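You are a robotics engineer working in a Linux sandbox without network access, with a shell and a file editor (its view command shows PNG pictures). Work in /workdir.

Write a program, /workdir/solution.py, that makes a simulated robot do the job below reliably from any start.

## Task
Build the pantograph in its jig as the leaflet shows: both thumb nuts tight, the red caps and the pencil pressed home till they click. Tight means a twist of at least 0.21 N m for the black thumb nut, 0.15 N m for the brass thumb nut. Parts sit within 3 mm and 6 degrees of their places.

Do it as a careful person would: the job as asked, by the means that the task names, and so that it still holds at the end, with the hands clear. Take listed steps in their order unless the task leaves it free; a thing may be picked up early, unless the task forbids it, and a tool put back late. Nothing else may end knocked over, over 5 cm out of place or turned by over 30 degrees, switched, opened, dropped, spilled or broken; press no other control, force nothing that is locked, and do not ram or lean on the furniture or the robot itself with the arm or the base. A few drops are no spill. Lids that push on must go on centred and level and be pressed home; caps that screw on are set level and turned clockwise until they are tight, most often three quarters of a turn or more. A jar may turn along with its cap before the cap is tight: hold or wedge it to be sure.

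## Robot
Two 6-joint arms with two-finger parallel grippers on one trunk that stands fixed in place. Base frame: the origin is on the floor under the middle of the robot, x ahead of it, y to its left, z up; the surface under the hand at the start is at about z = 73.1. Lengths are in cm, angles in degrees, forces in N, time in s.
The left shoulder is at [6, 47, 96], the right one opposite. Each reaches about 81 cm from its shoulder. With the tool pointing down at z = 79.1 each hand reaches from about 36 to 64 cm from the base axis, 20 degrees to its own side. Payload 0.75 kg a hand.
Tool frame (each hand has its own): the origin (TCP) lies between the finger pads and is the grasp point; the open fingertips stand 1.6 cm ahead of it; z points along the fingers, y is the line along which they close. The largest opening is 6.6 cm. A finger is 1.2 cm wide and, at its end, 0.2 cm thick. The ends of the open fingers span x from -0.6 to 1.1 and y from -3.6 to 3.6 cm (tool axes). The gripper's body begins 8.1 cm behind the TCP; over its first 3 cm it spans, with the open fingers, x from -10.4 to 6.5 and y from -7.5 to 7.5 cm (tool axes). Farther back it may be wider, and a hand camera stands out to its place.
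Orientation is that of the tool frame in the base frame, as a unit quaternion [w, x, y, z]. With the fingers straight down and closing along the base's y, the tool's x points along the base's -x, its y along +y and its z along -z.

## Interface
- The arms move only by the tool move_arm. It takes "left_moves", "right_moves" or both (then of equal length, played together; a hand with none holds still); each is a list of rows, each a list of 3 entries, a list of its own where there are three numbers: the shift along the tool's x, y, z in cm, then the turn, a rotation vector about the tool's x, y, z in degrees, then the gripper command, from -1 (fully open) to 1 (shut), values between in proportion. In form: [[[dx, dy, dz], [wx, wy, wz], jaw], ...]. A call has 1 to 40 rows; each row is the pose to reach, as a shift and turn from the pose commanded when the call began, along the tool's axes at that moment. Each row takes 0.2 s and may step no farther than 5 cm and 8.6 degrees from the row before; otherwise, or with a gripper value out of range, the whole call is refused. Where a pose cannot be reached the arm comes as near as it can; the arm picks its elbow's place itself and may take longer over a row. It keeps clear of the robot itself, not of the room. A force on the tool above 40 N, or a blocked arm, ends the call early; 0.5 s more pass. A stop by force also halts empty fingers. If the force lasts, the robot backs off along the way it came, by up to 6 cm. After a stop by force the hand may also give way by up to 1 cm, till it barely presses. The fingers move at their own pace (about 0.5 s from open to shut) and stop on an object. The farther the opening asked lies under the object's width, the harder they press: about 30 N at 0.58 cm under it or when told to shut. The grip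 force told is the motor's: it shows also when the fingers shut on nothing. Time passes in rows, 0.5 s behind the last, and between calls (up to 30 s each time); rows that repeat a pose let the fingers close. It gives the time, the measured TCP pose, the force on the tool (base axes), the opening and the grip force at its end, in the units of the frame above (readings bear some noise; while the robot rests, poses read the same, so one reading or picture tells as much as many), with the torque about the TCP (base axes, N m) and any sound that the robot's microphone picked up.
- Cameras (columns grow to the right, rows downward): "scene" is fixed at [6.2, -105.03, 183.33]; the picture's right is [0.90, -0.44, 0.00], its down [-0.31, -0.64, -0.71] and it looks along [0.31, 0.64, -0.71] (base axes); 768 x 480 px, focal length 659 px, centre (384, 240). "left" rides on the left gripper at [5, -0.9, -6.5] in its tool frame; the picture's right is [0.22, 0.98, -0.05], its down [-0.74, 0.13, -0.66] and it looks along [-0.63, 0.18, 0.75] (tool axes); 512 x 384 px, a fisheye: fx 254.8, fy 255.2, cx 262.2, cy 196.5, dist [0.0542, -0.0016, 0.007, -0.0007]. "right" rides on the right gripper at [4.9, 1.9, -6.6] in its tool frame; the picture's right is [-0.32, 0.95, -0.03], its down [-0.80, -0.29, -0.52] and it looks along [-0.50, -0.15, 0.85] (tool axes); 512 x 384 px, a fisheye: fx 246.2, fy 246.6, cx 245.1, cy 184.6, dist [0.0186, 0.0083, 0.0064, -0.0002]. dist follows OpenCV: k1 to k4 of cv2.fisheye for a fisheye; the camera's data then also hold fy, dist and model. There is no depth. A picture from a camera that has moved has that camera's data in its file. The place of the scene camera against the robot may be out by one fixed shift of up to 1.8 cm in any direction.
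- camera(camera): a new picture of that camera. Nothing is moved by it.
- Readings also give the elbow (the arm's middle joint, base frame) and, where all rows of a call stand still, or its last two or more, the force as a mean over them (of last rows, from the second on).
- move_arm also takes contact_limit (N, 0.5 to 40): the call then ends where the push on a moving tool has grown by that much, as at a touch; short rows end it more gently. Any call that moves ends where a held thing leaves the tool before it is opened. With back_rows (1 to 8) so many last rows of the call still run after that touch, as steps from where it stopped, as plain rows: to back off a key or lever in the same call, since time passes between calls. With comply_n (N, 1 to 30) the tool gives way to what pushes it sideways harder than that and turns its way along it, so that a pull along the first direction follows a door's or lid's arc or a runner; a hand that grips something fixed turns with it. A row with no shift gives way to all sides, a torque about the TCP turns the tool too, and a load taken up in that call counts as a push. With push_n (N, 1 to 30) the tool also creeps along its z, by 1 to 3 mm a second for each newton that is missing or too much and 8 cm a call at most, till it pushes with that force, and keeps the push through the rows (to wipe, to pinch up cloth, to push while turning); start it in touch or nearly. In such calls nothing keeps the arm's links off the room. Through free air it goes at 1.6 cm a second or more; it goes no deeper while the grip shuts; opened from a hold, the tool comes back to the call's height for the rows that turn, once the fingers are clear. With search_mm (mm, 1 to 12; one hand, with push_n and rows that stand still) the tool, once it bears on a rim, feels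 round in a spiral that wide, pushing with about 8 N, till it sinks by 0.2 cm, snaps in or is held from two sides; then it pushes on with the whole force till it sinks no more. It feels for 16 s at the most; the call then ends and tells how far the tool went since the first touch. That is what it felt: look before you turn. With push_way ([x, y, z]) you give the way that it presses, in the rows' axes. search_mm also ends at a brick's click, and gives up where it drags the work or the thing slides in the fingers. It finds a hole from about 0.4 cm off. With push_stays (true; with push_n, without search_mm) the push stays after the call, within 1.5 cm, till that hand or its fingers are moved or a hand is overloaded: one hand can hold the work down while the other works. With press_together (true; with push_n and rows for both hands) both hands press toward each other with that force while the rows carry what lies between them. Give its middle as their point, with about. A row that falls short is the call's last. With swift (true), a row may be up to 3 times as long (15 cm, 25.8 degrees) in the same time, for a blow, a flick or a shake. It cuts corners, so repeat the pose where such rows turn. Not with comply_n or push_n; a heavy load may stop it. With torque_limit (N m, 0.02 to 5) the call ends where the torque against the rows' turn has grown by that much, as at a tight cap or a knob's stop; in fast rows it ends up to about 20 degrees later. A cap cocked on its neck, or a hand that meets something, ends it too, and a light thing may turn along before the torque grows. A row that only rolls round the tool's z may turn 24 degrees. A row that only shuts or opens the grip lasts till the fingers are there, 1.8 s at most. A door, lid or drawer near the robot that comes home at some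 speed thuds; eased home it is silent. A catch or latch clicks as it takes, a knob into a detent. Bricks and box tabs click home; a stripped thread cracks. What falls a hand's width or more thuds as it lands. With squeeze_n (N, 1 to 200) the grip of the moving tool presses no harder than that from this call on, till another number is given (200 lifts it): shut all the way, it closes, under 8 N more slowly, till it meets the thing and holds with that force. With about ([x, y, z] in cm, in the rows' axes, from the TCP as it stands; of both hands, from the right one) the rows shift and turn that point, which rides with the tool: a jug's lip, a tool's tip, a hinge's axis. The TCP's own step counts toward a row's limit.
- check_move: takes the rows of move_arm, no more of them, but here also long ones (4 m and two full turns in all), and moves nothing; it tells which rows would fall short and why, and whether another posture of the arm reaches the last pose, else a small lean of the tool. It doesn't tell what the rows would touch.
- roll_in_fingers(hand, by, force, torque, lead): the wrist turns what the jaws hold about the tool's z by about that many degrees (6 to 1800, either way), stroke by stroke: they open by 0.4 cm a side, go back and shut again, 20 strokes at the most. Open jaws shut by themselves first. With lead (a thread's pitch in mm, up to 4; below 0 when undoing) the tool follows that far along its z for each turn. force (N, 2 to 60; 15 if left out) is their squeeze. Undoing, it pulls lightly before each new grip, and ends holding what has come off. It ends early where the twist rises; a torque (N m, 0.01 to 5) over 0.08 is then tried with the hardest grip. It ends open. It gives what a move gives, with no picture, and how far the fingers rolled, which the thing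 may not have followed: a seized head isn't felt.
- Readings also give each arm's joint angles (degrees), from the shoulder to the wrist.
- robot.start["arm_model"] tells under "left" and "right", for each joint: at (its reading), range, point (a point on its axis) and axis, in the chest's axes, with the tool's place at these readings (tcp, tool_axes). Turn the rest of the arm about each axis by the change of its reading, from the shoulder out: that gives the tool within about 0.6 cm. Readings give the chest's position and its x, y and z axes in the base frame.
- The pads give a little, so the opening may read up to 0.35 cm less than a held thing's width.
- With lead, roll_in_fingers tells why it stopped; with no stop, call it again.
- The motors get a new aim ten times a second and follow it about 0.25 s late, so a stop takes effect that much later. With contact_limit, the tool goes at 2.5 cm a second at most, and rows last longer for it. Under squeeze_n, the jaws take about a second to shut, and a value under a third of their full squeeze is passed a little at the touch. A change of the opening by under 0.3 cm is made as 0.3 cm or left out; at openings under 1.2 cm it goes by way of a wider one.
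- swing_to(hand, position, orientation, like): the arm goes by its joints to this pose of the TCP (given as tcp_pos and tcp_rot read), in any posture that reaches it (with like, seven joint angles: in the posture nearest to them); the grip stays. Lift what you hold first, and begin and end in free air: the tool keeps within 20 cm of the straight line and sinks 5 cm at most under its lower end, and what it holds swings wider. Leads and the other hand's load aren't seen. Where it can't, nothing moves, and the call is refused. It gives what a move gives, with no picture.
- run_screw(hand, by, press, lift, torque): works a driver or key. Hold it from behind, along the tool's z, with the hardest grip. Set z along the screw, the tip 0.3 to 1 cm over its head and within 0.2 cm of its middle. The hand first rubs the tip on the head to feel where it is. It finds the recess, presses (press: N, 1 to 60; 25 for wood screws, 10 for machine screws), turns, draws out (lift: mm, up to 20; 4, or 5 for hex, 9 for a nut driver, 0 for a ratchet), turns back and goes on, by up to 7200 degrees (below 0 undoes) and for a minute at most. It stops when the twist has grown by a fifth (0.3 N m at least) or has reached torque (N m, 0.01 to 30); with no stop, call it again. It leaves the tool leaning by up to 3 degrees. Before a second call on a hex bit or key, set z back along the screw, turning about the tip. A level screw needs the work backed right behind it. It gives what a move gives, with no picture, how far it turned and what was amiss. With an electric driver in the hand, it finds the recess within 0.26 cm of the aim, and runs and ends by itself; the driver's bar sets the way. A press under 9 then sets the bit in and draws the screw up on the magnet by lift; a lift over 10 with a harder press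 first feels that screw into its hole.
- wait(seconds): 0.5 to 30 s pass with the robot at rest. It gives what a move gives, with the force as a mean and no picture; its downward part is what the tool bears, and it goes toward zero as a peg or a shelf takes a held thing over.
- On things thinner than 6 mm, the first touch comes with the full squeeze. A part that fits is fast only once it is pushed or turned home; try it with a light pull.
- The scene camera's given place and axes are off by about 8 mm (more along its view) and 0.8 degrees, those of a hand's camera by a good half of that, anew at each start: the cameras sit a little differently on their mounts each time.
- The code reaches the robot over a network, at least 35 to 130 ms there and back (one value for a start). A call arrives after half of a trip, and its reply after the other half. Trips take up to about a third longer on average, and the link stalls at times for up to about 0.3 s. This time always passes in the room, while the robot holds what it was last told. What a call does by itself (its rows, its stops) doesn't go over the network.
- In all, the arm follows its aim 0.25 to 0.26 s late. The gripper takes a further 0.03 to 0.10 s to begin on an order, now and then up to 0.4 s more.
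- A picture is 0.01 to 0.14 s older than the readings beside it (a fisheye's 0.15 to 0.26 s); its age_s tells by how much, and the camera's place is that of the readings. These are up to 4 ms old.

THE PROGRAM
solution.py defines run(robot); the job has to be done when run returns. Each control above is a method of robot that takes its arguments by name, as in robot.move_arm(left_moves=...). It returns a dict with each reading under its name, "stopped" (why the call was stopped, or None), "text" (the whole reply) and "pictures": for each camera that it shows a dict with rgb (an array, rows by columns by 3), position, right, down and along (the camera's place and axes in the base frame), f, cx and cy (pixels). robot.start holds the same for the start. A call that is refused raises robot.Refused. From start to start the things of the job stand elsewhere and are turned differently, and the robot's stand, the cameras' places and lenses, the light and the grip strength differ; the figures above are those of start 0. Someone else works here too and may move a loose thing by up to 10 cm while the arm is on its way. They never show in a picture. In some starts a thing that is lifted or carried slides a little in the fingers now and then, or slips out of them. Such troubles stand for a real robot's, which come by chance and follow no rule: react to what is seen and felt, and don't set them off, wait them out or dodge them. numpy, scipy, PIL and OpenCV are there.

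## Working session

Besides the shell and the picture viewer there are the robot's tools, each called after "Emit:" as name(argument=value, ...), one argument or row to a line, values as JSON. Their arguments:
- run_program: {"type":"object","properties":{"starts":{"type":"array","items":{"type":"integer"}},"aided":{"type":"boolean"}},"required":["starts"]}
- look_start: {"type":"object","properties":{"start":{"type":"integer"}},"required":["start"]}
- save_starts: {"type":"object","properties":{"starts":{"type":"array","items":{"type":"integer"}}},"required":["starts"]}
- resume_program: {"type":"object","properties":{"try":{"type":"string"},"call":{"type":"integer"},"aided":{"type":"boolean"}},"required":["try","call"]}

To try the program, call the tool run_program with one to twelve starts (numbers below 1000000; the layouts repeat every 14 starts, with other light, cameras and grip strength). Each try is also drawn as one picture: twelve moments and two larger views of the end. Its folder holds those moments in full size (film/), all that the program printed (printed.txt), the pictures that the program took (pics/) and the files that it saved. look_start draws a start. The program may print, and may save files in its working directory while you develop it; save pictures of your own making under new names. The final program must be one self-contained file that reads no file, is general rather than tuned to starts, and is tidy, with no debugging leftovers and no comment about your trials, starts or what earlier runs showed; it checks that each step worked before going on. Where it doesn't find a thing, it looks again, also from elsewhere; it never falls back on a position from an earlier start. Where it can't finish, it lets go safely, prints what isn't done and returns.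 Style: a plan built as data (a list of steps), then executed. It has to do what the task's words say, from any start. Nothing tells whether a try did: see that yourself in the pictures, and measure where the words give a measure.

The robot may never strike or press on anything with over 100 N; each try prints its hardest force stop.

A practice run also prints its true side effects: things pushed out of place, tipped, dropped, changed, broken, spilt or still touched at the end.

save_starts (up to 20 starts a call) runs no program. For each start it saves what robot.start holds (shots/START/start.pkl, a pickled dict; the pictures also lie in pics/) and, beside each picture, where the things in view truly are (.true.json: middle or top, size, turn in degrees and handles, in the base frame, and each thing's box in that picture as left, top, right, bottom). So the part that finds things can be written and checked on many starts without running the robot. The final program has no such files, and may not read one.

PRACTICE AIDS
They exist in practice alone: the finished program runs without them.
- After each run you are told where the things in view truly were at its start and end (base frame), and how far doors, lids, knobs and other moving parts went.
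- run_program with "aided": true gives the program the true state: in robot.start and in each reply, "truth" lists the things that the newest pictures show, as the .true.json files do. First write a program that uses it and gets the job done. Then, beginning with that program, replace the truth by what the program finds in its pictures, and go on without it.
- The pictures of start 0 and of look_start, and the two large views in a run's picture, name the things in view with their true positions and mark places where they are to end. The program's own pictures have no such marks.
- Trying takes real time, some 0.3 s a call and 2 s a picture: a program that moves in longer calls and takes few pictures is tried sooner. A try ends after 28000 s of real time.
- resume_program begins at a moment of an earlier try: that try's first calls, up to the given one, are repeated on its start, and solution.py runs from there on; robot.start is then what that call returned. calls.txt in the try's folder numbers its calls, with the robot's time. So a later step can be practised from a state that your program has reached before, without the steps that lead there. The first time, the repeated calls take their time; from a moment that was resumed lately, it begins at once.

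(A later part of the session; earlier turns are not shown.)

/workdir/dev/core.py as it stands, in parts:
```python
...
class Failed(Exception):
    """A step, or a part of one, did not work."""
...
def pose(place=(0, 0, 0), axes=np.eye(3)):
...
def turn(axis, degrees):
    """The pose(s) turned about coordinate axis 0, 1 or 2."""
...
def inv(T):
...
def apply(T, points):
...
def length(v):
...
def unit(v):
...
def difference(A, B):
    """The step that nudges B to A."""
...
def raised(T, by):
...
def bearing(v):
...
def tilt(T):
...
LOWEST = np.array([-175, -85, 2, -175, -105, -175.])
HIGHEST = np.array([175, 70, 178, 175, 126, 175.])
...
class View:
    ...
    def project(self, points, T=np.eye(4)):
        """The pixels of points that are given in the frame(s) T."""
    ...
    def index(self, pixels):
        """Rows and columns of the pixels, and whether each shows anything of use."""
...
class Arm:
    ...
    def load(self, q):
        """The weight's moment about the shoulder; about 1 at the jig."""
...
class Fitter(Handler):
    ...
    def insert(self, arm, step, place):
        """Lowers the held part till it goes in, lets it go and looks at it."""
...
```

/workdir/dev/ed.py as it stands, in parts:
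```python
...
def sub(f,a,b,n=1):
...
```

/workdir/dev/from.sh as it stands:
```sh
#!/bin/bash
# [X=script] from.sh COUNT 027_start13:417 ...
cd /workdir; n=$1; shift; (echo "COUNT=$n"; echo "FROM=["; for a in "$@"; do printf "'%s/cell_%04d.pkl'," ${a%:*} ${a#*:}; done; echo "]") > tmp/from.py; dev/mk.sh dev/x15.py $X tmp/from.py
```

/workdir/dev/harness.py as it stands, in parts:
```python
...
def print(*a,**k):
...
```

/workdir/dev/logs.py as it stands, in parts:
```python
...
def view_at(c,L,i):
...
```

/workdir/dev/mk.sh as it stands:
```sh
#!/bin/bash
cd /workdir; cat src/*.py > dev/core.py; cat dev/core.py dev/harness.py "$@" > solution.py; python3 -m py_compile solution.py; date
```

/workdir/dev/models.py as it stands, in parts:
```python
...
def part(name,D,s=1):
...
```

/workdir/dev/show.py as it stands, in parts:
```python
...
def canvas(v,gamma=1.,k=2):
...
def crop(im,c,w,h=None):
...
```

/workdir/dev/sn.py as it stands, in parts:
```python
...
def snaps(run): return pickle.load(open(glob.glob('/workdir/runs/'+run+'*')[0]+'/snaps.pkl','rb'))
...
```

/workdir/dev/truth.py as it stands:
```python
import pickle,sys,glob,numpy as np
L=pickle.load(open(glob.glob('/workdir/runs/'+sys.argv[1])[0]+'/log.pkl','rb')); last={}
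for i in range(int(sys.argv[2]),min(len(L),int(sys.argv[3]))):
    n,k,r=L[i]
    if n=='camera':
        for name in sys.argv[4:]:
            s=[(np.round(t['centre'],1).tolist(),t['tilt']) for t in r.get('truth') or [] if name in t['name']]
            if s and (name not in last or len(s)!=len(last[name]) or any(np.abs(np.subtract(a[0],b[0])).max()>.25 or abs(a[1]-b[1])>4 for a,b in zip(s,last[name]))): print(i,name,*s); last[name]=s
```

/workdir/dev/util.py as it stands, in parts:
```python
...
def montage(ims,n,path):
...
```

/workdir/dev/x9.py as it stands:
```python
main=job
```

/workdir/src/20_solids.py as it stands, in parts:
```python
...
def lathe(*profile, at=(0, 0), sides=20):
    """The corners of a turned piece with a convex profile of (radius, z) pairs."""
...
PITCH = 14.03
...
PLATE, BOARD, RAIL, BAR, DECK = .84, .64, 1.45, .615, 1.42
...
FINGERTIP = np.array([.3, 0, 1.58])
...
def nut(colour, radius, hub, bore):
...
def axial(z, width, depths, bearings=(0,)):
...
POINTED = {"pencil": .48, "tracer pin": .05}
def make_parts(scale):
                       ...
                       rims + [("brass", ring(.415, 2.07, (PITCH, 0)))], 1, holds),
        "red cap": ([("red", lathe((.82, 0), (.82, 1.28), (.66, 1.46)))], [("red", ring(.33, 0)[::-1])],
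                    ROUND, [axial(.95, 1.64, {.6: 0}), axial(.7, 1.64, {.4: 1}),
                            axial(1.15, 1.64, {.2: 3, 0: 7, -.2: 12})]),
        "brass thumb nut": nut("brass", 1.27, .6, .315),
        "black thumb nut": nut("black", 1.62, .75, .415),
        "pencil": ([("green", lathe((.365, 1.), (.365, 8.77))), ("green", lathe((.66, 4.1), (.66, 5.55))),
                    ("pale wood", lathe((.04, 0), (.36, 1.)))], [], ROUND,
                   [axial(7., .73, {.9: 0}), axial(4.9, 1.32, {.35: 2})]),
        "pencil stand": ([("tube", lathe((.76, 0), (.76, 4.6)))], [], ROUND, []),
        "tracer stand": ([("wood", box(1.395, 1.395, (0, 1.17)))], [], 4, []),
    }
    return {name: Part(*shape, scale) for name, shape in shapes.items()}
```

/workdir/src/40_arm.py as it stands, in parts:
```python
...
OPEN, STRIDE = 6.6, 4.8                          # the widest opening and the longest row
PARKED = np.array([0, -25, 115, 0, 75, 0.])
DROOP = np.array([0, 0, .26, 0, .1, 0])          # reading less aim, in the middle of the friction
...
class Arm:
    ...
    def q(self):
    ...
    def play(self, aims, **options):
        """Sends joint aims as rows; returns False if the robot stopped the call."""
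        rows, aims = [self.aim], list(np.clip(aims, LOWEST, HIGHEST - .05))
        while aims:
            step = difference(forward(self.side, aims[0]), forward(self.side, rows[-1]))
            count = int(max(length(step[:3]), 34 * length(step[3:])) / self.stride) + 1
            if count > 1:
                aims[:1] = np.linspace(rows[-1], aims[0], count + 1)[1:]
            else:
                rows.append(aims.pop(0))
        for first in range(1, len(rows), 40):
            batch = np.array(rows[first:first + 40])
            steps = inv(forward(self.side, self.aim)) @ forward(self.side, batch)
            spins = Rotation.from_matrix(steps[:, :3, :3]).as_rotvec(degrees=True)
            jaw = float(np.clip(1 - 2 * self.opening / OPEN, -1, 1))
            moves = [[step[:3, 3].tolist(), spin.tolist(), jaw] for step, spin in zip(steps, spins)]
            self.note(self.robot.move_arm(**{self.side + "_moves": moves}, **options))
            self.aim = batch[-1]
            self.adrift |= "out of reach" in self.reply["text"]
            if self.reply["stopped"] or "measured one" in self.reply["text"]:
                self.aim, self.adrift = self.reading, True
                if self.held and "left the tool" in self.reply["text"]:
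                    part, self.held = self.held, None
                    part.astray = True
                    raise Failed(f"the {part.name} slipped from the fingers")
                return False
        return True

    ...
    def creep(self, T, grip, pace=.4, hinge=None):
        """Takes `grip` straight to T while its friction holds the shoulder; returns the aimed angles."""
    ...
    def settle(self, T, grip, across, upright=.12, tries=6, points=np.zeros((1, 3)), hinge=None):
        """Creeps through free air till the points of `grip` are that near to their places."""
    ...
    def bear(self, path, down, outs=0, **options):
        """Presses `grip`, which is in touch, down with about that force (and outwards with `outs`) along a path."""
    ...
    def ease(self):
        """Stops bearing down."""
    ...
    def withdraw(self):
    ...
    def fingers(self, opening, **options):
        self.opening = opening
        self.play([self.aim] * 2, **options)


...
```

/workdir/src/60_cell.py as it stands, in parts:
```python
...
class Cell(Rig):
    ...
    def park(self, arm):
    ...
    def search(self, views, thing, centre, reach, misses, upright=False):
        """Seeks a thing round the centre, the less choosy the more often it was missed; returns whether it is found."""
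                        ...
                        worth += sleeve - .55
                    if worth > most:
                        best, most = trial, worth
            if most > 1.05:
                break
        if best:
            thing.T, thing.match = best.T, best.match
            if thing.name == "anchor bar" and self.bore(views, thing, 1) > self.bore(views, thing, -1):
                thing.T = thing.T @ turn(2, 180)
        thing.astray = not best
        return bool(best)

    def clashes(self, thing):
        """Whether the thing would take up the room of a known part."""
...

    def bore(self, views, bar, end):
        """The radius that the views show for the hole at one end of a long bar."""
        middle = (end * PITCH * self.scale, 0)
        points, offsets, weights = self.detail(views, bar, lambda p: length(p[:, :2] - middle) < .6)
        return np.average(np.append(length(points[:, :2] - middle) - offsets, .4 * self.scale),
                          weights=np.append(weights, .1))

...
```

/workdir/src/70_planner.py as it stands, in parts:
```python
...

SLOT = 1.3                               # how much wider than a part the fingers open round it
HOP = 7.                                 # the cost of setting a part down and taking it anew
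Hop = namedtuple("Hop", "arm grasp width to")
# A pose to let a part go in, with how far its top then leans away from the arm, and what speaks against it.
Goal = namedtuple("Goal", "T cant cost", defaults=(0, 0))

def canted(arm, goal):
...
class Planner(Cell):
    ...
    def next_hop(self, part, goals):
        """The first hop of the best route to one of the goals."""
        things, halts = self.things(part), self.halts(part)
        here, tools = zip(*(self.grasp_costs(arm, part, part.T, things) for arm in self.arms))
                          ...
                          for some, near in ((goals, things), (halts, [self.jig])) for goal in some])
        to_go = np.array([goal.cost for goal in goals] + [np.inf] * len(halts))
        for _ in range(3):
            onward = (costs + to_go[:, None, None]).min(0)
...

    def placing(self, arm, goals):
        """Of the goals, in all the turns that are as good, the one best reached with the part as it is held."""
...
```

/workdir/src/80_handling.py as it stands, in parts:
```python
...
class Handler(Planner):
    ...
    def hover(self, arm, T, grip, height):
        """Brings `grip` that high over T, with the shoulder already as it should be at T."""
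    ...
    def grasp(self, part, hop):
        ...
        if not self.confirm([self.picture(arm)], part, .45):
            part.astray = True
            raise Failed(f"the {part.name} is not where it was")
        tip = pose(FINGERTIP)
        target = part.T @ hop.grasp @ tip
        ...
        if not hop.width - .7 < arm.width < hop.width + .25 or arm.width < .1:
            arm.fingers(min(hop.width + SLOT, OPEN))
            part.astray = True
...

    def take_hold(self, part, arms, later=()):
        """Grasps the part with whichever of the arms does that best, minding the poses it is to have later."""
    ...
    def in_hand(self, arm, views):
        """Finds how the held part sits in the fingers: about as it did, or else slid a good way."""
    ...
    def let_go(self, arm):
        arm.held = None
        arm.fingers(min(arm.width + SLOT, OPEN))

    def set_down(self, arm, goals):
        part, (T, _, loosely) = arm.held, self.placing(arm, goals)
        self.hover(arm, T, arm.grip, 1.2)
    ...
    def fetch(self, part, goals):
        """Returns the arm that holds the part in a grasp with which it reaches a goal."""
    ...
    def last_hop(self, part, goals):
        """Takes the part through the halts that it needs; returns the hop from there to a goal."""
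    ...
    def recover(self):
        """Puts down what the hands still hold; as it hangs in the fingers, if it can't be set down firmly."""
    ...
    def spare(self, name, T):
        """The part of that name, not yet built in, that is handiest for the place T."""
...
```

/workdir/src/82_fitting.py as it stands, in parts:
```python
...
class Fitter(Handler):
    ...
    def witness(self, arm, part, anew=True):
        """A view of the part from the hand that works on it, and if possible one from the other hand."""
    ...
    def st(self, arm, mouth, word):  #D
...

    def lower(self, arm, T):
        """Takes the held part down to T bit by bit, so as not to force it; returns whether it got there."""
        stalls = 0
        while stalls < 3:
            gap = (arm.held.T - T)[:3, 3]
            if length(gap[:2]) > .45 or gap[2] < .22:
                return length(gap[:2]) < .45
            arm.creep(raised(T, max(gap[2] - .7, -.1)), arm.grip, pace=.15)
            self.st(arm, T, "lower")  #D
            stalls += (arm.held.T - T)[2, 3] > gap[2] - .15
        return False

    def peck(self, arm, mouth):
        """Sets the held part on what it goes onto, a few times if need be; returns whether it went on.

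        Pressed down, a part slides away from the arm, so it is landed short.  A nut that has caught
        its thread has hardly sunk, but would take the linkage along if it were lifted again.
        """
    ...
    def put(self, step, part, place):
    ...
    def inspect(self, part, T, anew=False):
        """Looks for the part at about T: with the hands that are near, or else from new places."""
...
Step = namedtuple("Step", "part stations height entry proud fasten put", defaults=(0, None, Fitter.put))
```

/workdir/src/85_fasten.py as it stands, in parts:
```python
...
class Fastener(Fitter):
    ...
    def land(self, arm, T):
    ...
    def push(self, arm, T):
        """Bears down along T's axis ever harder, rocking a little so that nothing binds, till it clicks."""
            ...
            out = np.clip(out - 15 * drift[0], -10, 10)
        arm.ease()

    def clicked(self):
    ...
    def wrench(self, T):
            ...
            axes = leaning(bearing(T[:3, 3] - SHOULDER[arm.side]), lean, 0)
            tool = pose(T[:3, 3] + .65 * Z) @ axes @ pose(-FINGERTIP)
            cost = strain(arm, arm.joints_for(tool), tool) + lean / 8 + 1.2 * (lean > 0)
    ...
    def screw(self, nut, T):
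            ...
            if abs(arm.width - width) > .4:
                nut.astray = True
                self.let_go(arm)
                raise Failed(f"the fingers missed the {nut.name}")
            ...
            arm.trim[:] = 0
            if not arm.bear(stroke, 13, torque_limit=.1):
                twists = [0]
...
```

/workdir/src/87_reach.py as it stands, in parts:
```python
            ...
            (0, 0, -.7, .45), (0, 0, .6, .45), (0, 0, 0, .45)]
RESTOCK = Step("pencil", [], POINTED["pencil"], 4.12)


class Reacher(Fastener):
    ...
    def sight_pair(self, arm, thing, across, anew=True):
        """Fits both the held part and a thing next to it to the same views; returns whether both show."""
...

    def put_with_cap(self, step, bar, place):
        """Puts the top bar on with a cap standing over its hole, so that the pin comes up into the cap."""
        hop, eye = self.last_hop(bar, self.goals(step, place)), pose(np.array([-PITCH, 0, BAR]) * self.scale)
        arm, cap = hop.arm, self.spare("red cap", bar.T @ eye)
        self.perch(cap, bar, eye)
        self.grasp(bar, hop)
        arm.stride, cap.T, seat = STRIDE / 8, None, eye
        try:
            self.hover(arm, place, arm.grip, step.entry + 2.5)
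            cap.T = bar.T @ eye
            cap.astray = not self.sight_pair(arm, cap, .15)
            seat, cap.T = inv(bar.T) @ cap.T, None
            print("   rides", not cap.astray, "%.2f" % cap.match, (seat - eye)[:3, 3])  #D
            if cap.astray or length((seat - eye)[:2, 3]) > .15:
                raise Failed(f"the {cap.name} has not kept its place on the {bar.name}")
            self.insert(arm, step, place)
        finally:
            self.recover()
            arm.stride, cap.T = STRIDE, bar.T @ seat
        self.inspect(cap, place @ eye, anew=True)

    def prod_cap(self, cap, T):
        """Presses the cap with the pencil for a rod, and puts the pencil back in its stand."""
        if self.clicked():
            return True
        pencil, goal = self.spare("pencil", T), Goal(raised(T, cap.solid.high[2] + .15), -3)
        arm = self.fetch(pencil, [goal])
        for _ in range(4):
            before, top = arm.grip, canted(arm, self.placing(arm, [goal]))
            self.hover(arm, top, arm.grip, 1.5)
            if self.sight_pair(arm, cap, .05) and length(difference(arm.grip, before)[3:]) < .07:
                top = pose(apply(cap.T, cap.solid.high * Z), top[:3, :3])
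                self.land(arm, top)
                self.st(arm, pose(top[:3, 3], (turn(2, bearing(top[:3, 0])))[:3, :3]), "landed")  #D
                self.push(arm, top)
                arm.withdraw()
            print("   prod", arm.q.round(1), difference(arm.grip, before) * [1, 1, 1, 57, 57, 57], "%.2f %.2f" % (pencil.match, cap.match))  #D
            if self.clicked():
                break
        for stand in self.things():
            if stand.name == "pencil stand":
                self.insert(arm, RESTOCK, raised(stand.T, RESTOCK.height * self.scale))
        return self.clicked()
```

```bash
cd /workdir; awk '/^[0-9]+ brass/,/^[0-9]+ black/' runs/056_start2/trace.txt | cut -c1-130 | awk 'NR<14 || NR>28' | head -60; echo; awk '/^[0-9]+ brass/,/^[0-9]+ black/' runs/056_start33/trace.txt | cut -c1-130 | awk 'NR<12 || NR>30' | head -30
```

```text
1038 brass thumb nut ['tracer']
  picked right w 2.34/2.40 m 0.83 lean 15 [0.05 0.01 0.59] [0.13 0.04 0.46]
  grip [0.02 0.03 0.04 -0.25 -0.11 0.2] m 0.74 [48.7 55.7 53.1 -0. 55.8 0.1] 0
  settled [-0.08 0.05 0.73] [-0.1 1.1 0.] [5. -0. -4.]
  pecked [-0.11 -0.05 0.13] [-0.1 0.4 0.] [9. 1. -2.]
  pecked [0.02 0.03 -0.26] [0.2 -0.5 0.1] [17. 1. -2.]
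  seated True 0.72 151 [0.01 -0. -0.06 -1.36 -0.27 -1.7]
  [1071] move_arm: stopped in row 12 (right hand): the torque grew by the amount asked; the commanded pose is now the measured one
  twist 0.04 w 2.27
  twist -0.00 w 2.27
  stroke 11 [-0.27 -0.18 0.43] [56.6 53.2 40.] 3.4 [10. 12. 2.] -0.00
  stroke 12 [-0.17 -0.13 0.36] [57.8 51. 43.5] 3.3 [7. 11. 12.] -0.04
  stroke 11 [-0.15 -0.13 0.31] [57.5 51.8 40.9] 3.3 [5. 7. 9.] -0.03
  stroke 10 [-0.15 -0.13 0.31] [56.7 53.5 38.5] 3.7 [-0. 0. 9.] -0.02
  stroke 9 [-0.16 -0.13 0.22] [56.2 54.4 30.3] 3.2 [6. 9. 10.] -0.01
  stroke 7 [-0.09 -0.11 0.28] [56. 54.7 26.] 3.1 [5. 7. 10.] -0.01
  stroke 12 [-0.31 -0.14 -0.13] [57.8 52. 43.8] 3.5 [2. 1. 7.] -0.03
  stroke 10 [-0.26 -0.18 0.21] [56.1 54.8 33.5] 3.4 [1. 2. 9.] 0.01
  stroke 11 [-0.24 -0.17 0.08] [57.3 52.5 36.2] 2.7 [2. 4. 9.] 0.00
  stroke 10 [-0.19 -0.13 0.22] [56.8 53.3 35.9] 3.3 [4. 6. 9.] -0.03
  stroke 8 [-0.19 -0.15 0.04] [56.1 55.2 29.9] 3.4 [6. 10. 12.] -0.03
  stroke 11 [-0.24 -0.15 0.04] [57.5 52.1 36.1] 2.5 [1. 2. 11.] -0.01
  stroke 10 [-0.19 -0.15 0.07] [56.5 54.4 35.9] 3.7 [0. 0. 8.] -0.04
  stroke 8 [-0.15 -0.18 0.18] [56.1 54.8 29.5] 3.2 [8. 11. 11.] 0.02
  stroke 11 [-0.22 -0.15 -0.09] [57.7 51.8 35.8] 2.3 [1. 3. 8.] -0.02
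  stroke 10 [-0.12 -0.12 -0.05] [57.1 53.2 36.1] 3.3 [6. 10. 10.] 0.02
  stroke 10 [-0.2 -0.16 0.04] [56.7 53.8 35.4] 3.2 [3. 5. 10.] -0.00
  stroke 8 [-0.17 -0.19 -0.03] [56.1 55.2 29.1] 3.3 [8. 11. 11.] -0.00
  stroke 12 [-0.13 -0.12 0.09] [57.8 51.7 43.6] 3.7 [8. 12. 11.] 0.00
  stroke 10 [-0.27 -0.19 -0.26] [57.4 52.8 33.] 2.3 [8. 12. 10.] 0.00
  stroke 9 [-0.2 -0.14 -0.13] [56.9 53.8 35.2] 3.3 [8. 12. 11.] -0.00
  stroke 8 [-0.1 -0.13 0.04] [56.1 55. 28.7] 3.4 [6. 8. 8.] 0.08
  [1300] move_arm: stopped in row 13 (right hand): the held thing left the tool; the commanded pose is now the measured one []
  stroke 12 [-1.95 -0.79 -1.87] [58.6 53.1 45.7] 0.4 [0. 2. -1.] 0.06
  TROUBLE ['tracer'] the fingers missed the brass thumb nut
  seated True 0.82 225 [0.02 0.01 -0.6 0.12 -0.85 -0.97]
  [1330] move_arm: stopped in row 5 (right hand): the torque grew by the amount asked; the commanded pose is now the measured one 
  twist 0.17 w 2.34
  twist 0.16 w 2.34
  twist 0.16 w 2.34
  twist -0.03 w 2.31
  twist 0.06 w 2.27
  twist 0.15 w 2.27
  twist 0.16 w 2.27
  twist 0.16 w 2.27
  twist 0.21 w 2.27
  twist 0.22 w 2.24
  twist -0.09 w 2.17
  twist -0.01 w 2.13
  twist 0.10 w 2.13
  twist 0.16 w 2.10
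  stroke 12 [-0.89 -0.37 -0.6] [58.6 50.6 33.6] 0.3 [2. 7. 6.] -0.00
  [1354] move_arm: stopped in row 11 (right hand): the held thing left the tool; the commanded pose is now the measured one []
  stroke 12 [-2.08 -0.97 -2.41] [59.4 52.3 37.2] 2.5 [5. 9. -1.] 0.05
  TROUBLE ['tracer'] the fingers missed the brass thumb nut
  seated True 0.84 227 [0. -0.02 -0.59 0.2 -0.45 -0.32]
  [1384] move_arm: stopped in row 13 (right hand): the held thing left the tool; the commanded pose is now the measured one []
  stroke 12 [-2.01 -0.77 -1.93] [59.2 51.9 45.1] 1.0 [0. 3. -1.] 0.06
  TROUBLE ['tracer'] the fingers missed the brass thumb nut
  seated True 0.83 239 [0.01 -0.04 -0.59 0.1 -0.48 -0.41]

678 brass thumb nut ['tracer']
  picked right w 2.40/2.47 m 0.84 lean 10 [0.11 -0.09 0.48] [0.07 -0.06 0.47]
  grip [-0.03 -0.01 0.06 -0.32 -0.33 -0.12] m 0.71 [48.4 57.9 46.4 -0.2 66.9 -0.3] 0
  settled [-0.06 0.01 0.58] [-0.1 0. 0.1] [8. -0. -3.]
  pecked [-0.17 0.06 0.07] [0.1 -0.2 0.1] [2. 0. 1.]
  pecked [0.12 0.01 0.1] [0.1 -1.4 0.1] [11. -1. 4.]
  tug [0.01 0.39 0.01]
  settled [-0.14 -0.01 0.83] [0.2 -0.1 0.1] [-9. -0. -2.]
  pecked [-0.1 -0. 0.24] [-0. -0.7 0.1] [1. -1. -1.]
  pecked [0.06 0.03 -0.1] [0.1 -1.7 0.1] [15. -0. 4.]
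  seated True 0.78 148 [0.02 0.01 0.1 0.1 -0.43 0.06]
  stroke 15 [-0.25 -0.12 -0.3] [58.1 49.7 47.4] 2.9 [1. 4. 12.] 0.04
  stroke 14 [-0.42 -0.14 -0.73] [58.4 50. 48.3] 2.9 [6. 10. 10.] 0.11
  stroke 14 [-0.4 -0.2 -0.92] [57.9 51.3 45.6] 3.1 [7. 12. 10.] 0.07
  [900] move_arm: stopped in row 15 (right hand): the torque grew by the amount asked; the commanded pose is now the measured one 
  twist 0.04 w 2.36
  stroke 15 [-0.33 -0.08 -0.37] [58.2 49.9 55.4] 4.0 [7. 8. 6.] 0.04
  stroke 15 [-0.13 -0.08 -0.] [58.7 48. 51.] 2.9 [-6. -6. 15.] -0.02
  [921] move_arm: stopped in row 16 (right hand): the torque grew by the amount asked; the commanded pose is now the measured one 
  twist 0.03 w 2.36
  twist -0.03 w 2.36
  stroke 15 [-0.19 -0.08 -0.] [58.9 47.6 57.6] 3.6 [-1. -3. 2.] -0.03
  stroke 15 [-0.14 -0.07 -0.35] [58.7 48.8 52.1] 3.6 [6. 8. 12.] 0.03
  stroke 15 [-0.1 -0.09 -0.42] [59.1 48.1 51.1] 3.1 [2. 4. 12.] 0.01
  [944] move_arm: stopped in row 13 (right hand): the torque grew by the amount asked; the commanded pose is now the measured one 
  twist 0.05 w 2.36
  twist 0.06 w 2.36
  twist 0.04 w 2.36
  twist 0.02 w 2.36
  twist 0.14 w 2.36
```

```bash
cd /workdir && awk '/^[0-9]+ pencil bar/,0' runs/056_start30/trace.txt | cut -c1-130 | grep -v "settled\|pecked\|lower" | head -50; python3 - <<'E'
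import pickle,numpy as np
for r in ('056_start30','056_start19','056_start2'):
  L=pickle.load(open('/workdir/runs/%s/log.pkl'%r,'rb')); last=None
  cams=[i for i in range(330,len(L)) if L[i][0]=='camera']
  runs=[cams[k] for k in range(len(cams)-3) if cams[k+3]-cams[k]<=8 and len({L[j][1]['camera'] for j in cams[k:k+4]})==1]
  for i in runs: print(r,i,L[i][1]['camera'],[(t['centre'],t['tilt']) for t in L[i][2]['truth'] if t['name']=='red cap' and t['centre'][1]>-25])
E
```

```text
463 pencil bar ['apex', 'pencil']
  picked left w 1.79/1.86 m 0.91 lean 9 [-0.06 -0. 0.36] [-0.02 0. 0.4]
  picked right w 1.43/1.55 m 0.78 lean 20 [-0.06 -0.02 0.93] [0.06 0.02 0.91]
  perched [0.02 -0.02 0.13]
  picked right w 1.79/1.86 m 0.83 lean 20 [-0.07 0.01 0.44] [0.04 -0. 0.4]
  rides True 0.69 [0.45 0.13 0.01]
  TROUBLE ['apex', 'pencil'] the red cap has not kept its place on the pencil bar
  picked left w 1.46/1.55 m 0.78 lean 0 [-0. -0. 0.35] [-0. -0. 0.33]
  perched [-0.04 0.01 0.05]
  picked right w 1.74/1.86 m 0.80 lean 20 [2.91 -0. 0.47] [2.88 -0. 0.4]
  rides False 0.25 [-0.04 -0.01 0.31]
  TROUBLE ['apex', 'pencil'] the red cap has not kept its place on the pencil bar
  picked left w 1.46/1.55 m 0.57 lean 49 [-0.18 0.01 0.99] [-0.14 0. 0.97]
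  perched [-0.01 -0.03 0.06]
  picked right w 1.74/1.86 m 0.85 lean 15 [2.85 -0.01 0.48] [2.87 0. 0.4]
  rides True 0.76 [0.06 -0.01 -0.04]
  grip [0.02 0.02 -0. -0.06 0.05 -0.08] m 0.77 [35.9 57.3 46.5 2.6 64.1 -7.] 0
CK 624
  # 0 5 [0.16 0.28 1.09] [([67.5, 1.1, 75.1], 0), ([67.4, 1.6, 78.7], 178)]
  # 1 2 [0.05 0.28 0.86] [([67.5, 1.1, 75.1], 0), ([67.3, 1.5, 78.5], 178)]
  # 2 2 [-0.05 0.25 0.61] [([67.5, 1.1, 75.1], 0), ([67.2, 1.4, 78.2], 178)]
  # 3 1 [-0.02 0.14 0.61] [([67.5, 1.1, 75.1], 0), ([67.3, 1.3, 78.2], 178)]
  # 4 1 [-0.03 0.15 0.52] [([67.5, 1.1, 75.1], 0), ([67.3, 1.3, 78.1], 178)]
  # 5 1 [-0.05 -0.01 0.47] [([67.5, 1.1, 75.1], 0), ([67.4, 1.2, 78.1], 178)]
  # 6 6 [-0.1 0.06 -0.09] [([67.5, 1.1, 75.1], 0), ([67.3, 1.2, 77.6], 180)]
  # 7 3 [-0.05 0.07 -0.12] [([67.5, 1.1, 75.1], 0), ([67.3, 1.2, 77.6], 180)]
  # 8 5 [0.01 0.12 -0.42] [([67.4, 1.1, 75.1], 0), ([61.7, -0.9, 74.1], 180)]
  # 9 5 [0.08 0.13 -0.7] [([67.5, 1.2, 75.1], 0), ([61.7, -0.9, 74.1], 180)]
  seated True 0.85 279 [0.05 0.13 0.04 -0.23 0.02 0.04]
  seated False 0.38 68 [0. 0. 0.1 0. 0. 0.]
654 red cap ['apex']
  TROUBLE ['apex'] no grasp takes the red cap to its place
  TROUBLE ['apex'] no grasp takes the red cap to its place
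  TROUBLE ['apex'] no grasp takes the red cap to its place
  TROUBLE ['apex'] no grasp takes the red cap to its place
  TROUBLE ['apex'] no grasp takes the red cap to its place
  TROUBLE ['apex'] no grasp takes the red cap to its place
Stopped: no grasp takes the red cap to its place
Not done: red cap at apex, red cap at left, red cap at right, brass thumb nut at tracer, black thumb nut at anchor, pencil at penc
cpu 75 calls 664
056_start30 385 right []
056_start30 417 left []
056_start30 419 left []
056_start30 580 left []
056_start30 582 left []
056_start30 624 left []
056_start30 626 left []
056_start30 628 left []
056_start30 630 left []
056_start30 632 left []
056_start30 634 left []
056_start30 636 left []
056_start30 638 left []
056_start30 640 left []
056_start30 650 left []
056_start30 652 left []
056_start30 654 left []
056_start30 657 left []
056_start19 352 left []
056_start19 354 left []
056_start19 356 left []
056_start19 358 left []
056_start19 360 left []
056_start19 362 left []
056_start19 364 left []
056_start19 366 left []
056_start19 368 left []
056_start19 370 left []
056_start19 372 left []
056_start19 380 right []
056_start19 382 right []
056_start19 384 right []
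056_start19 386 right []
056_start19 389 right []
056_start2 605 left []
056_start2 607 left []
056_start2 609 left []
056_start2 611 left []
056_start2 613 left []
056_start2 615 left []
056_start2 617 left []
056_start2 619 left []
056_start2 621 left []
056_start2 623 left []
056_start2 625 left []
056_start2 627 left []
056_start2 629 left []
056_start2 631 left []
056_start2 633 left []
056_start2 635 left []
056_start2 637 left []
056_start2 639 left []
056_start2 641 left []
056_start2 643 left []
056_start2 645 left []
056_start2 647 left []
056_start2 913 left []
056_start2 915 left []
056_start2 922 right []
056_start2 925 right []
056_start2 927 right []
056_start2 998 right []
056_start2 1001 right []
056_start2 1003 right []
```

```bash
cd /workdir && python3 dev/sn.py 056_start30 "red cap"; python3 dev/truth.py 056_start30 463 664 "red cap" | cut -c1-150 | tail -22
```

```text
77 n480 grasp  0.78 | 78 n491 in_hand  0.79 | 79 n491 in_hand  0.76 | 84 n515 sight_pair  0.69 | 87 n530 grasp  0.78 | 88 n540 in_hand  0.80 | 89 n540 in_hand  0.80 | 94 n565 sight_pair NO  0.25 | 97 n588 grasp  0.57 | 98 n597 in_hand  0.63 | 99 n597 in_hand  0.63 | 104 n620 sight_pair  0.76 | 108 n654 inspect NO  0.38
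```

```bash
cd /workdir && cat > tmp/t42.py <<'E'
import sys; sys.path.insert(0,'/workdir/dev')
from sn import *
np.set_printoptions(precision=2,suppress=True,linewidth=200)
n,c,L=load('056_start30','cell_0463.pkl')
ix=[i for i in range(572,590) if L[i][0]=='camera']; print(ix,{t['name'] for t in L[ix[0]][2]['truth']})
V=[view_at(c,L,i) for i in ix]; ims=[]
S=snaps('056_start30'); T=S[97]['T']; print(T, [(t['centre'],t['tilt']) for t in L[ix[0]][2]['truth'] if 'cap' in t['name']])
for v in V: ims.append(crop(canvas(v,.8,5),v.project(np.array([0,0,.7]),T)*5,200))
montage(ims,5,'/workdir/tmp/m.png')
E
python3 tmp/t42.py
```

```text
[580, 582, 584, 586, 588] {'parts board', 'pencil bar', 'tracer pin', 'short bar', 'pivot cap', 'green pencil', 'anchor bar', 'black thumb nut', 'anchor block', 'brass thumb nut', 'pivot pin'}
[[-0.   -0.45 -0.89 41.7 ]
 [-0.    0.89 -0.45  8.93]
 [ 1.   -0.   -0.   73.25]
 [ 0.    0.    0.    1.  ]] [([40.9, 9.0, 73.3], 90), ([58.8, -35.9, 73.8], 0), ([57.2, -41.2, 73.8], 0)]
```

View /workdir/tmp/m.png

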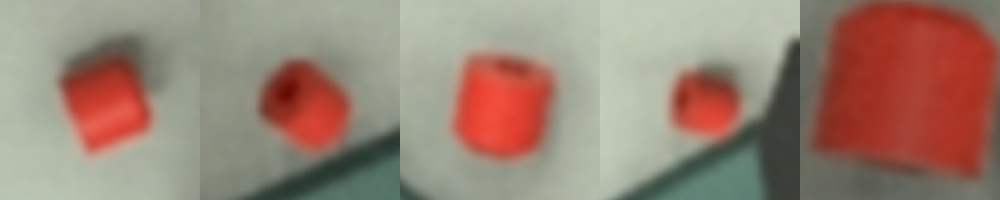

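```bash
cd /workdir && cat > tmp/e.py <<'E'
import sys; sys.path.insert(0,'dev')
from ed import *
# A
sub('src/40_arm.py','''        rows, aims = [self.aim], list(np.clip(aims, LOWEST, HIGHEST - .05))''','''        rows, aims, width = [self.aim], list(np.clip(aims, LOWEST, HIGHEST - .05)), self.width''')
sub('src/40_arm.py','''                    part.astray = True
                    raise''','''                    part.astray = True
                    self.fingers(width + SLOT)
                    raise''')
sub('src/40_arm.py','''        self.opening = opening
''','''        self.opening = min(opening, OPEN)
''')
sub('src/70_planner.py','''SLOT = 1.3                               # how much wider than a part the fingers open round it
''','')
sub('src/40_arm.py','''PARKED = ''','''SLOT = 1.3                                       # how much wider than a part the fingers open round it
PARKED = ''')
sub('src/80_handling.py','arm.fingers(min(hop.width + SLOT, OPEN))','arm.fingers(hop.width + SLOT)')
sub('src/80_handling.py','arm.fingers(min(arm.width + SLOT, OPEN))','arm.fingers(arm.width + SLOT)')
# B
sub('src/60_cell.py','''                thing.T = thing.T @ turn(2, 180)
''','''                thing.T = thing.T @ turn(2, 180)
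            if thing.name == "red cap":
                thing.T = max(thing.T, thing.T @ pose(solid.high * Z) @ turn(0, 180),
                              key=lambda T: self.hollow(views, T))
''')
sub('src/60_cell.py','''    def bore(self''','''    def hollow(self, views, T):
        """What speaks for a dark hole in the underside of a cap at T, or, below zero, against it."""
        evidence = 0
        for view in views:
            at, shown = view.index(view.project(lathe((.1, 0), (.55, 0), sides=8) * self.scale, T))
            middle, rim = np.median(view.image[at][:, 0].reshape(2, -1), 1) + 4
            facing = -T[:3, 2] @ unit((view.T - T)[:3, 3])
            evidence += shown.all() * max(facing - .25, 0) * (np.log(rim / middle) - .1)
        return evidence

    def bore(self''')
# C
sub('src/85_fasten.py','''            tool = pose(T[:3, 3] + .65 * Z) @ axes @ pose(-FINGERTIP)''','''            tool = pose(T[:3, 3] + Z) @ axes @ pose((-lean / 200, 0, .35 + lean / 150) - FINGERTIP)''')
sub('src/85_fasten.py','''                nut.astray = True
                self.let_go(arm)''','''                nut.astray = True
                arm.fingers(width + SLOT)''')
sub('src/85_fasten.py','''            arm.ease()
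            self.let_go(arm)''','''            arm.ease()
            arm.fingers(width + SLOT)''')
sub('src/85_fasten.py','arm.bear(stroke, 13,','arm.bear(stroke, 12,')
# D
put('src/82_fitting.py','''
    def lower(self, arm, T):
        """Takes the held part down to T bit by bit, so as not to force it; returns whether to let it go.

        The pencil's point finds the sleeve by itself, and drawn out again it would lift the linkage.
        """
        stalls, pointed = 0, arm.held.name in POINTED
        while stalls < 3:
            gap = (arm.held.T - T)[:3, 3]
            if length(gap[:2]) > .45 + pointed or gap[2] < .22:
                return length(gap[:2]) < .45 + pointed
            T = pose(.5 * pointed * gap * (1, 1, 0)) @ T
            arm.creep(raised(T, max(gap[2] - .7, -.1)), arm.grip, pace=.15)
            self.st(arm, T, "lower")  #D
            stalls += (arm.held.T - T)[2, 3] > gap[2] - .15
        return pointed
''')
# E, F
sub('src/20_solids.py','[axial(7., .73, {.9: 0}), axial(4.9, 1.32, {.35: 2})]','[axial(7., .73, {.9: 0}), axial(7.8, .73, {.6: 3}), axial(4.9, 1.32, {.35: 2})]')
sub('src/70_planner.py','''# A pose to let a part go in, with how far its top then leans away from the arm, and what speaks against it.
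Goal = namedtuple("Goal", "T cant cost", defaults=(0, 0))''','''# A pose to let a part go in: how far its top then leans away from the arm, what speaks against it,
# and the arm that may not be used for it.
Goal = namedtuple("Goal", "T cant cost busy", defaults=(0, 0, None))''')
sub('src/70_planner.py','''        to_go = np.array(''','''        costs[[[goal.busy is arm for arm in self.arms] for goal in goals + halts]] = np.inf
        to_go = np.array(''')
sub('src/80_handling.py','part, (T, _, loosely) =','part, (T, _, loosely, _) =')
sub('src/87_reach.py','''RESTOCK = Step("pencil", [], POINTED["pencil"], 4.12)
''','')
put('src/87_reach.py','''
    def perch(self, arm, cap, holder, eye):
        """Stands the held cap over the hole at `eye` of the bar that the other arm holds."""
        bar = holder.held
        eye = inv(bar.T) @ self.placing(arm, [Goal(bar.T @ eye)]).T
        self.hover(arm, bar.T @ eye, arm.grip, 1.2)
        views = self.witness(arm, cap, anew=False)
        for hand in holder, arm:
            before = hand.held.T  #D
            self.in_hand(hand, views)
            print("   pair", hand.held.name, "%.2f" % hand.held.match, difference(hand.held.T, before) * [1, 1, 1, 57, 57, 57])  #D
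        arm.settle(raised(bar.T @ eye, .08), arm.grip, .04, .08, tries=8)
        print("   perched", (cap.T - bar.T @ eye)[:3, 3], arm.q.round(), holder.q.round())  #D
        self.let_go(arm)
        arm.withdraw()

    def rides(self, arm, cap, eye):
        """Whether the cap is seen to stand right over the hole at `eye` of the held bar."""
        cap.T = arm.held.T @ eye
        cap.astray = not self.sight_pair(arm, cap, .15)
        print("   rides", not cap.astray, "%.2f" % cap.match, (inv(arm.held.T) @ cap.T - eye)[:3, 3], "%.1f" % tilt(cap.T))  #D
        return not cap.astray and length((inv(arm.held.T) @ cap.T - eye)[:2, 3]) < .11
''')
put('src/87_reach.py','''
    def put_with_cap(self, step, bar, place):
        """Puts the top bar on with a cap standing over its hole, so that the pin comes up into the cap.

        The right hand swings the bar's end out to the left hand for the cap.
        """
        left, right = self.arms
        eye = pose(np.array([-PITCH, 0, BAR]) * self.scale)
        goals = [goal._replace(busy=left) for goal in self.goals(step, place)]
        cap, aloft = self.spare("red cap", place @ eye), raised(place, step.entry + 1.5)
        perch = [Goal(aloft @ turn(2, 30) @ eye, busy=right)]
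        self.last_hop(bar, goals)
        self.fetch(cap, perch)
        self.park(left)
        self.fetch(bar, goals)
        self.hover(right, place, right.grip, step.entry + 2.5)
        self.in_hand(right, self.witness(right, bar))
        right.stride = STRIDE / 8
        try:
            right.creep(aloft @ turn(2, 30), right.grip)
            for _ in range(4):
                self.perch(left, cap, right, eye)
                if self.rides(right, cap, eye):
                    right.creep(aloft, right.grip, pace=.05)
                    if self.rides(right, cap, eye):
                        break
                    right.creep(aloft @ turn(2, 30), right.grip, pace=.05)
                    self.rides(right, cap, eye)
                if cap.astray:
                    raise Failed(f"the {cap.name} has fallen off the {bar.name}")
                self.take_hold(cap, [left]).withdraw()
            else:
                raise Failed(f"the {cap.name} does not keep its place on the {bar.name}")
            cap.T, cap.sought, cap.astray = None, cap.middle, True
            self.insert(right, step, place)
        finally:
            right.stride = STRIDE
        self.inspect(cap, place @ eye, anew=True)
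''')
put('src/87_reach.py','''
    def prod_cap(self, cap, T):
        """Presses the cap with the pencil for a rod.  The more reach the grasp leaves, the harder the arm can press."""
        if self.clicked():
            return True
        pencil, goal = self.spare("pencil", T), Goal(raised(T, cap.solid.high[2] + .15), -3)
        arm = self.fetch(pencil, [Goal(pose(spare * X) @ goal.T, -3, 24 - 12 * spare) for spare in np.arange(0, 2.1, .4)])
        for _ in range(4):
            before, top = arm.grip, canted(arm, self.placing(arm, [goal]))
            self.hover(arm, top, arm.grip, 1.5)
            seen = self.sight_pair(arm, cap, .05)
            print("   prod", arm.q.round(1), difference(arm.grip, before) * [1, 1, 1, 57, 57, 57], "%.2f %.2f" % (pencil.match, cap.match))  #D
            if seen and length(difference(arm.grip, before)[3:]) < .07:
                top = pose(apply(cap.T, cap.solid.high * Z), top[:3, :3])
                self.land(arm, top)
                self.st(arm, pose(top[:3, 3], (turn(2, bearing(top[:3, 0])))[:3, :3]), "landed")  #D
                self.push(arm, top)
                arm.withdraw()
                break
        self.recover()
        return self.clicked()
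''')
E
python3 tmp/e.py && dev/mk.sh dev/x9.py && cat >> tmp/t42.py <<'E'
cap=[p for p in c.parts if p.name=='red cap'][0]
print(c.search(V[:4],cap,np.array([42,9,73.]),12,0),cap.T[:3,2],cap.T[:3,3],c.hollow(V[:4],cap.T),c.hollow(V[:4],cap.T@pose(cap.solid.high*Z)@turn(0,180)))
for d in sorted(glob.glob('/workdir/runs/039*'))+sorted(glob.glob('/workdir/runs/056*')):
    f=sorted(glob.glob(d+'/cell_*'))[0]; n,c,L=load(d[14:],f.split('/')[-1]); 
    ix=[i for i in range(n) if L[i][0]=='camera' and L[i][1]['camera']=='right'][-6:]; V=[view_at(c,L,i) for i in ix]
    print(d[14:],[('%.0f %.2f %.2f'%(tilt(p.T),c.hollow(V,p.T),c.hollow(V,p.T@pose(p.solid.high*Z)@turn(0,180)))) for p in c.parts if p.name=='red cap'])
E
python3 tmp/t42.py | tail -19
```

```text
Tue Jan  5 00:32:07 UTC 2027
True [0.88 0.48 0.  ] [40.52  8.27 73.26] 0.0486531162197001 0.0
039_start42 ['0 0.00 -0.50', '0 0.00 -0.52', '1 0.00 -0.40']
039_start43 ['0 0.00 -0.41', '1 0.00 -0.61', '1 0.00 -0.48']
039_start45 ['0 0.00 -0.58', '1 0.00 -0.68', '0 0.00 -0.74']
039_start46 ['0 0.00 -0.58', '0 0.00 -0.57', '0 0.00 -0.34']
039_start48 ['0 0.00 -0.58', '0 0.00 -0.64', '0 0.00 -0.45']
039_start49 ['0 0.00 -0.50', '0 0.00 -0.60', '0 0.00 -0.64']
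039_start50 ['0 0.00 -0.78', '1 0.00 -0.72', '0 0.00 -0.64']
039_start51 ['0 0.00 -0.65', '1 0.00 -0.60', '1 0.00 -0.52']
039_start52 ['1 0.00 -0.53', '1 0.00 -0.62', '0 0.00 -0.57']
039_start53 ['0 0.00 -0.74', '0 0.00 -0.68', '1 0.00 -0.55']
039_start54 ['0 0.00 -0.57', '1 0.00 -0.57', '0 0.00 -0.46']
039_start55 ['0 0.00 -0.61', '0 0.00 -0.56', '0 0.00 -0.60']
056_start16 ['1 0.00 -0.59', '1 0.00 -0.66', '1 0.00 -0.70']
056_start19 ['0 0.00 -0.62', '0 0.00 -0.63', '1 0.00 -0.43']
056_start2 ['0 0.00 -0.68', '0 0.00 -0.72', '1 0.00 -0.60']
056_start30 ['1 0.00 -0.51', '0 0.00 -0.50', '1 0.00 -0.64']
056_start33 ['0 0.00 -0.50', '1 0.00 -0.68', '1 0.00 -0.58']
056_start5 ['0 0.00 -0.64', '1 0.00 -0.57', '1 0.00 -0.45']
```

```bash
cd /workdir && cat > tmp/e.py <<'E'
import sys; sys.path.insert(0,'dev')
from ed import *
sub('src/60_cell.py','lathe((.1, 0), (.55, 0), sides=8)','lathe((.15, 0), (.55, 0), sides=8)')
sub('src/60_cell.py','''            middle, rim = np.median(view.image[at][:, 0].reshape(2, -1), 1) + 4''','''            middle, rim = view.image[at][:, 0].reshape(2, -1) + 4''')
sub('src/60_cell.py','np.log(rim / middle) - .1)','np.log(np.median(rim) / middle.min()) - .12)')
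E
python3 tmp/e.py && dev/mk.sh dev/x9.py && python3 tmp/t42.py | tail -19 | head -8; dev/from.sh 2 049_start19:335 049_start2:367
```

```text
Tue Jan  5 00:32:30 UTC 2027
True [0.88 0.48 0.  ] [40.52  8.27 73.26] 0.06527012155280244 0.0
039_start42 ['0 0.00 -0.53', '0 0.00 -0.53', '1 0.00 -0.38']
039_start43 ['0 0.00 -0.43', '1 0.00 -0.64', '1 0.00 -0.50']
039_start45 ['0 0.00 -0.62', '1 0.00 -0.72', '0 0.00 -0.74']
039_start46 ['0 0.00 -0.62', '0 0.00 -0.59', '0 0.00 -0.35']
039_start48 ['0 0.00 -0.60', '0 0.00 -0.68', '0 0.00 -0.47']
039_start49 ['0 0.00 -0.51', '0 0.00 -0.63', '0 0.00 -0.66']
039_start50 ['0 0.00 -0.81', '1 0.00 -0.74', '0 0.00 -0.66']
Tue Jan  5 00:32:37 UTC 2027
```

Emit:
resume_program(
  try="049_start2",
  call=367,
  aided=true,
)

```text
start 2: the program ran to its end; ended at 1214 s after 170 calls; force stops 0; side effects: none; picture: runs/057_start2/film.png
truly, at the start (base frame, cm): anchor block middle [72.4, -33.1, 74.6], turned -126.0 degrees; tracer pin middle [64.0, -43.3, 74.8], turned 71.0 degrees; pivot pin middle [58.9, -31.7, 74.9], turned 148.0 degrees; pivot pin middle [56.5, -32.9, 74.9], turned 11.0 degrees; pivot pin middle [54.4, -37.7, 74.9], turned -144.0 degrees; anchor bar middle [37.9, 40.2, 74.3], turned 179.0 degrees; pencil bar middle [39.0, 33.6, 75.0], turned -171.0 degrees; short bar middle [34.3, 28.6, 74.3], turned 15.0 degrees; short bar middle [36.4, 24.0, 74.3], turned -161.0 degrees; black thumb nut middle [69.0, -41.1, 73.9], turned -176.0 degrees; brass thumb nut middle [66.1, -38.1, 73.9], turned -10.0 degrees; pivot cap middle [62.3, -32.7, 73.8], turned -97.0 degrees; pivot cap middle [58.9, -35.9, 73.8], turned -167.0 degrees; pivot cap middle [57.3, -41.3, 73.8], turned -101.0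 degrees; green pencil middle [70.0, -45.6, 77.7], turned 159.0 degrees; parts board middle [64.3, -37.1, 75.0], turned -111.0 degrees
truly, at the end (base frame, cm): anchor block middle [46.3, 17.2, 74.9], turned -87.0 degrees; tracer pin middle [47.2, 0.1, 75.1], turned 93.0 degrees; pivot pin middle [57.0, 9.1, 75.2], turned 63.0 degrees; pivot pin middle [57.7, -8.0, 75.1], turned -116.0 degrees; anchor bar middle [56.9, 9.1, 75.1], turned -37.0 degrees; pencil bar middle [57.8, -7.9, 76.4], turned -137.0 degrees; short bar middle [52.2, 4.6, 75.7], turned -137.0 degrees; short bar middle [52.5, -3.9, 75.1], turned -38.0 degrees; black thumb nut middle [68.8, -41.1, 73.9], turned -177.0 degrees; brass thumb nut middle [65.9, -38.1, 73.9], turned -10.0 degrees; pivot cap middle [67.5, 1.1, 76.7], turned 22.0 degrees; pivot cap middle [58.7, -35.9, 73.8], turned -167.0 degrees; pivot cap middle [57.1, -41.2, 73.8], turned -101.0 degrees; green pencil middle [32.1, 1.4, 73.2], turned 34.0 degrees; leaflet middle [83.9, 7.0, 86.2], turned -84.0 degrees; parts board middle [64.1, -37.1, 75.0], turned -111.0 degrees
   TROUBLE ['apex'] the red cap does not sit as it should
```

```bash
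cd /workdir; cut -c1-160 runs/057_start2/trace.txt
```

```text
  spans [2.88 3.32]
367 pencil bar ['apex', 'pencil']
  picked left w 1.78/1.86 m 0.90 lean 9 [0.02 -0. 0.35] [-0.02 0. 0.4]
  picked right w 1.44/1.55 m 0.76 lean 0 [-0.02 0. 0.02] [0. 0. 0.33]
  picked left w 1.44/1.55 m 0.84 lean 40 [-0.28 0.2 0.46] [-0.3 0.2 0.46]
  picked right w 1.78/1.86 m 0.88 lean 20 [-0.01 0. 0.43] [0.04 -0. 0.4]
  pair pencil bar 0.77 [-0.02 0.06 -0.22 0.45 0.1 -0.09]
  pair red cap 0.84 [-0.03 -0.01 -0.07 0.57 0.77 0.12]
  perched [0. 0.01 0.01] [-32. 65. 39. -28. 44. 52.] [33. 60. 43. 14. 60. -45.]
  rides True 0.79 [-0.04 0.03 0.01] 2.1
  rides True 0.75 [-0.07 0.02 -0.01] 2.3
  grip [-0.01 -0.02 0. -0.05 0.18 0.18] m 0.74 [36.1 60.6 41.1 2.1 60.7 -6.7] 0
  settled [-0.12 0.03 0.39] [0.2 2.2 -0.1] [-9. 0. -1.]
  pecked [-0.22 0.05 -0.24] [0.2 2. -0.1] [4. 0. -0.]
  pecked [-0.01 0.05 -0.37] [0. 1.3 0.4] [13. 0. -0.]
  lower [-0.06 0.02 0.22] [0. 0.8 0.] [16. 1. -2.]
  seated True 0.79 324 [-0.03 -0.01 0.03 -0.29 -0.01 0.14]
  seated True 0.73 135 [0.07 -0.01 0.17 -4.14 -11.54 -0.76]
457 red cap ['apex']
  picked right w 0.59/0.69 m 0.73 lean 65 [0.47 0.3 7.03] [0.26 0.44 7.14]
  prod [37.2 66.1 38.8 3.7 10.6 -2.2] [-0.13 0.06 0.26 -1.46 -2.81 1.14] 0.67 0.64
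  landed [0.11 0.05 0.04] [0.1 -3.9 0.5] [16. 2. -2.]
  F5 0.0 [0.06 0.04 0.] [5. 0. 3.]
  F10 -0.9 [-0.02 0.13 -0.08] [13. 3. 12.]
  F14 -0.6 [-0.06 0.21 -0.22] [17. 2. 16.]
  F18 0.3 [-0.36 0.3 -0.76] [9. 1. 18.]
  F22 5.6 [-0.54 0.2 -1.15] [-16. -3. 23.]
  seated True 0.68 82 [-0.03 -0.03 0.17 0.78 0.56 1.99]
  TROUBLE ['apex'] the red cap does not sit as it should
  seated True 0.77 128 [-0.05 -0. 0.02 2.16 0.37 4.33]
  picked left w 1.12/1.25 m 0.72 lean 65 [-0.29 -0.03 4.49] [-0.3 -0.01 4.49]
  prod [-37. 66.9 39.7 0.2 10. 0.1] [0.04 -0.02 -0.01 0.36 0.5 -0.01] 0.61 0.74
  landed [-0.08 0.18 0.07] [-0.1 -7.5 0.2] [10. 2. -2.]
  F5 0.0 [-0.15 0.27 -0.01] [7. 0. 5.]
  F10 2.3 [-0.18 0.31 -0.06] [-2. 1. 13.]
  [159] move_arm: None ['heard: snap']
  F14 5.0 [-0.19 0.29 -0.13] [0. 1. 14.]
  seated True 0.73 72 [0.06 0.01 -0.01 1.1 -7.15 0.36]
537
cpu 13 calls 170
```

```bash
cd /workdir; python3 dev/sn.py 057_start2 "red cap"
```

```text
3 n384 grasp  0.76 | 4 n393 in_hand  0.82 | 5 n393 in_hand  0.82 | 6 n400 grasp  0.84 | 12 n421 in_hand  0.85 | 13 n421 in_hand  0.85 | 16 n430 sight_pair  0.79 | 19 n435 sight_pair  0.75 | 23 n457 inspect  0.73 | 27 n471 sight_pair  0.64 | 30 n492 inspect  0.68 | 31 n498 inspect  0.77 | 35 n518 sight_pair  0.74 | 38 n537 inspect  0.73
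```

```bash
cd /workdir && K=5 W=240 C=5 N=3 python3 dev/sn.py 057_start2 23 27 38 31
```

```text
(no output)
```

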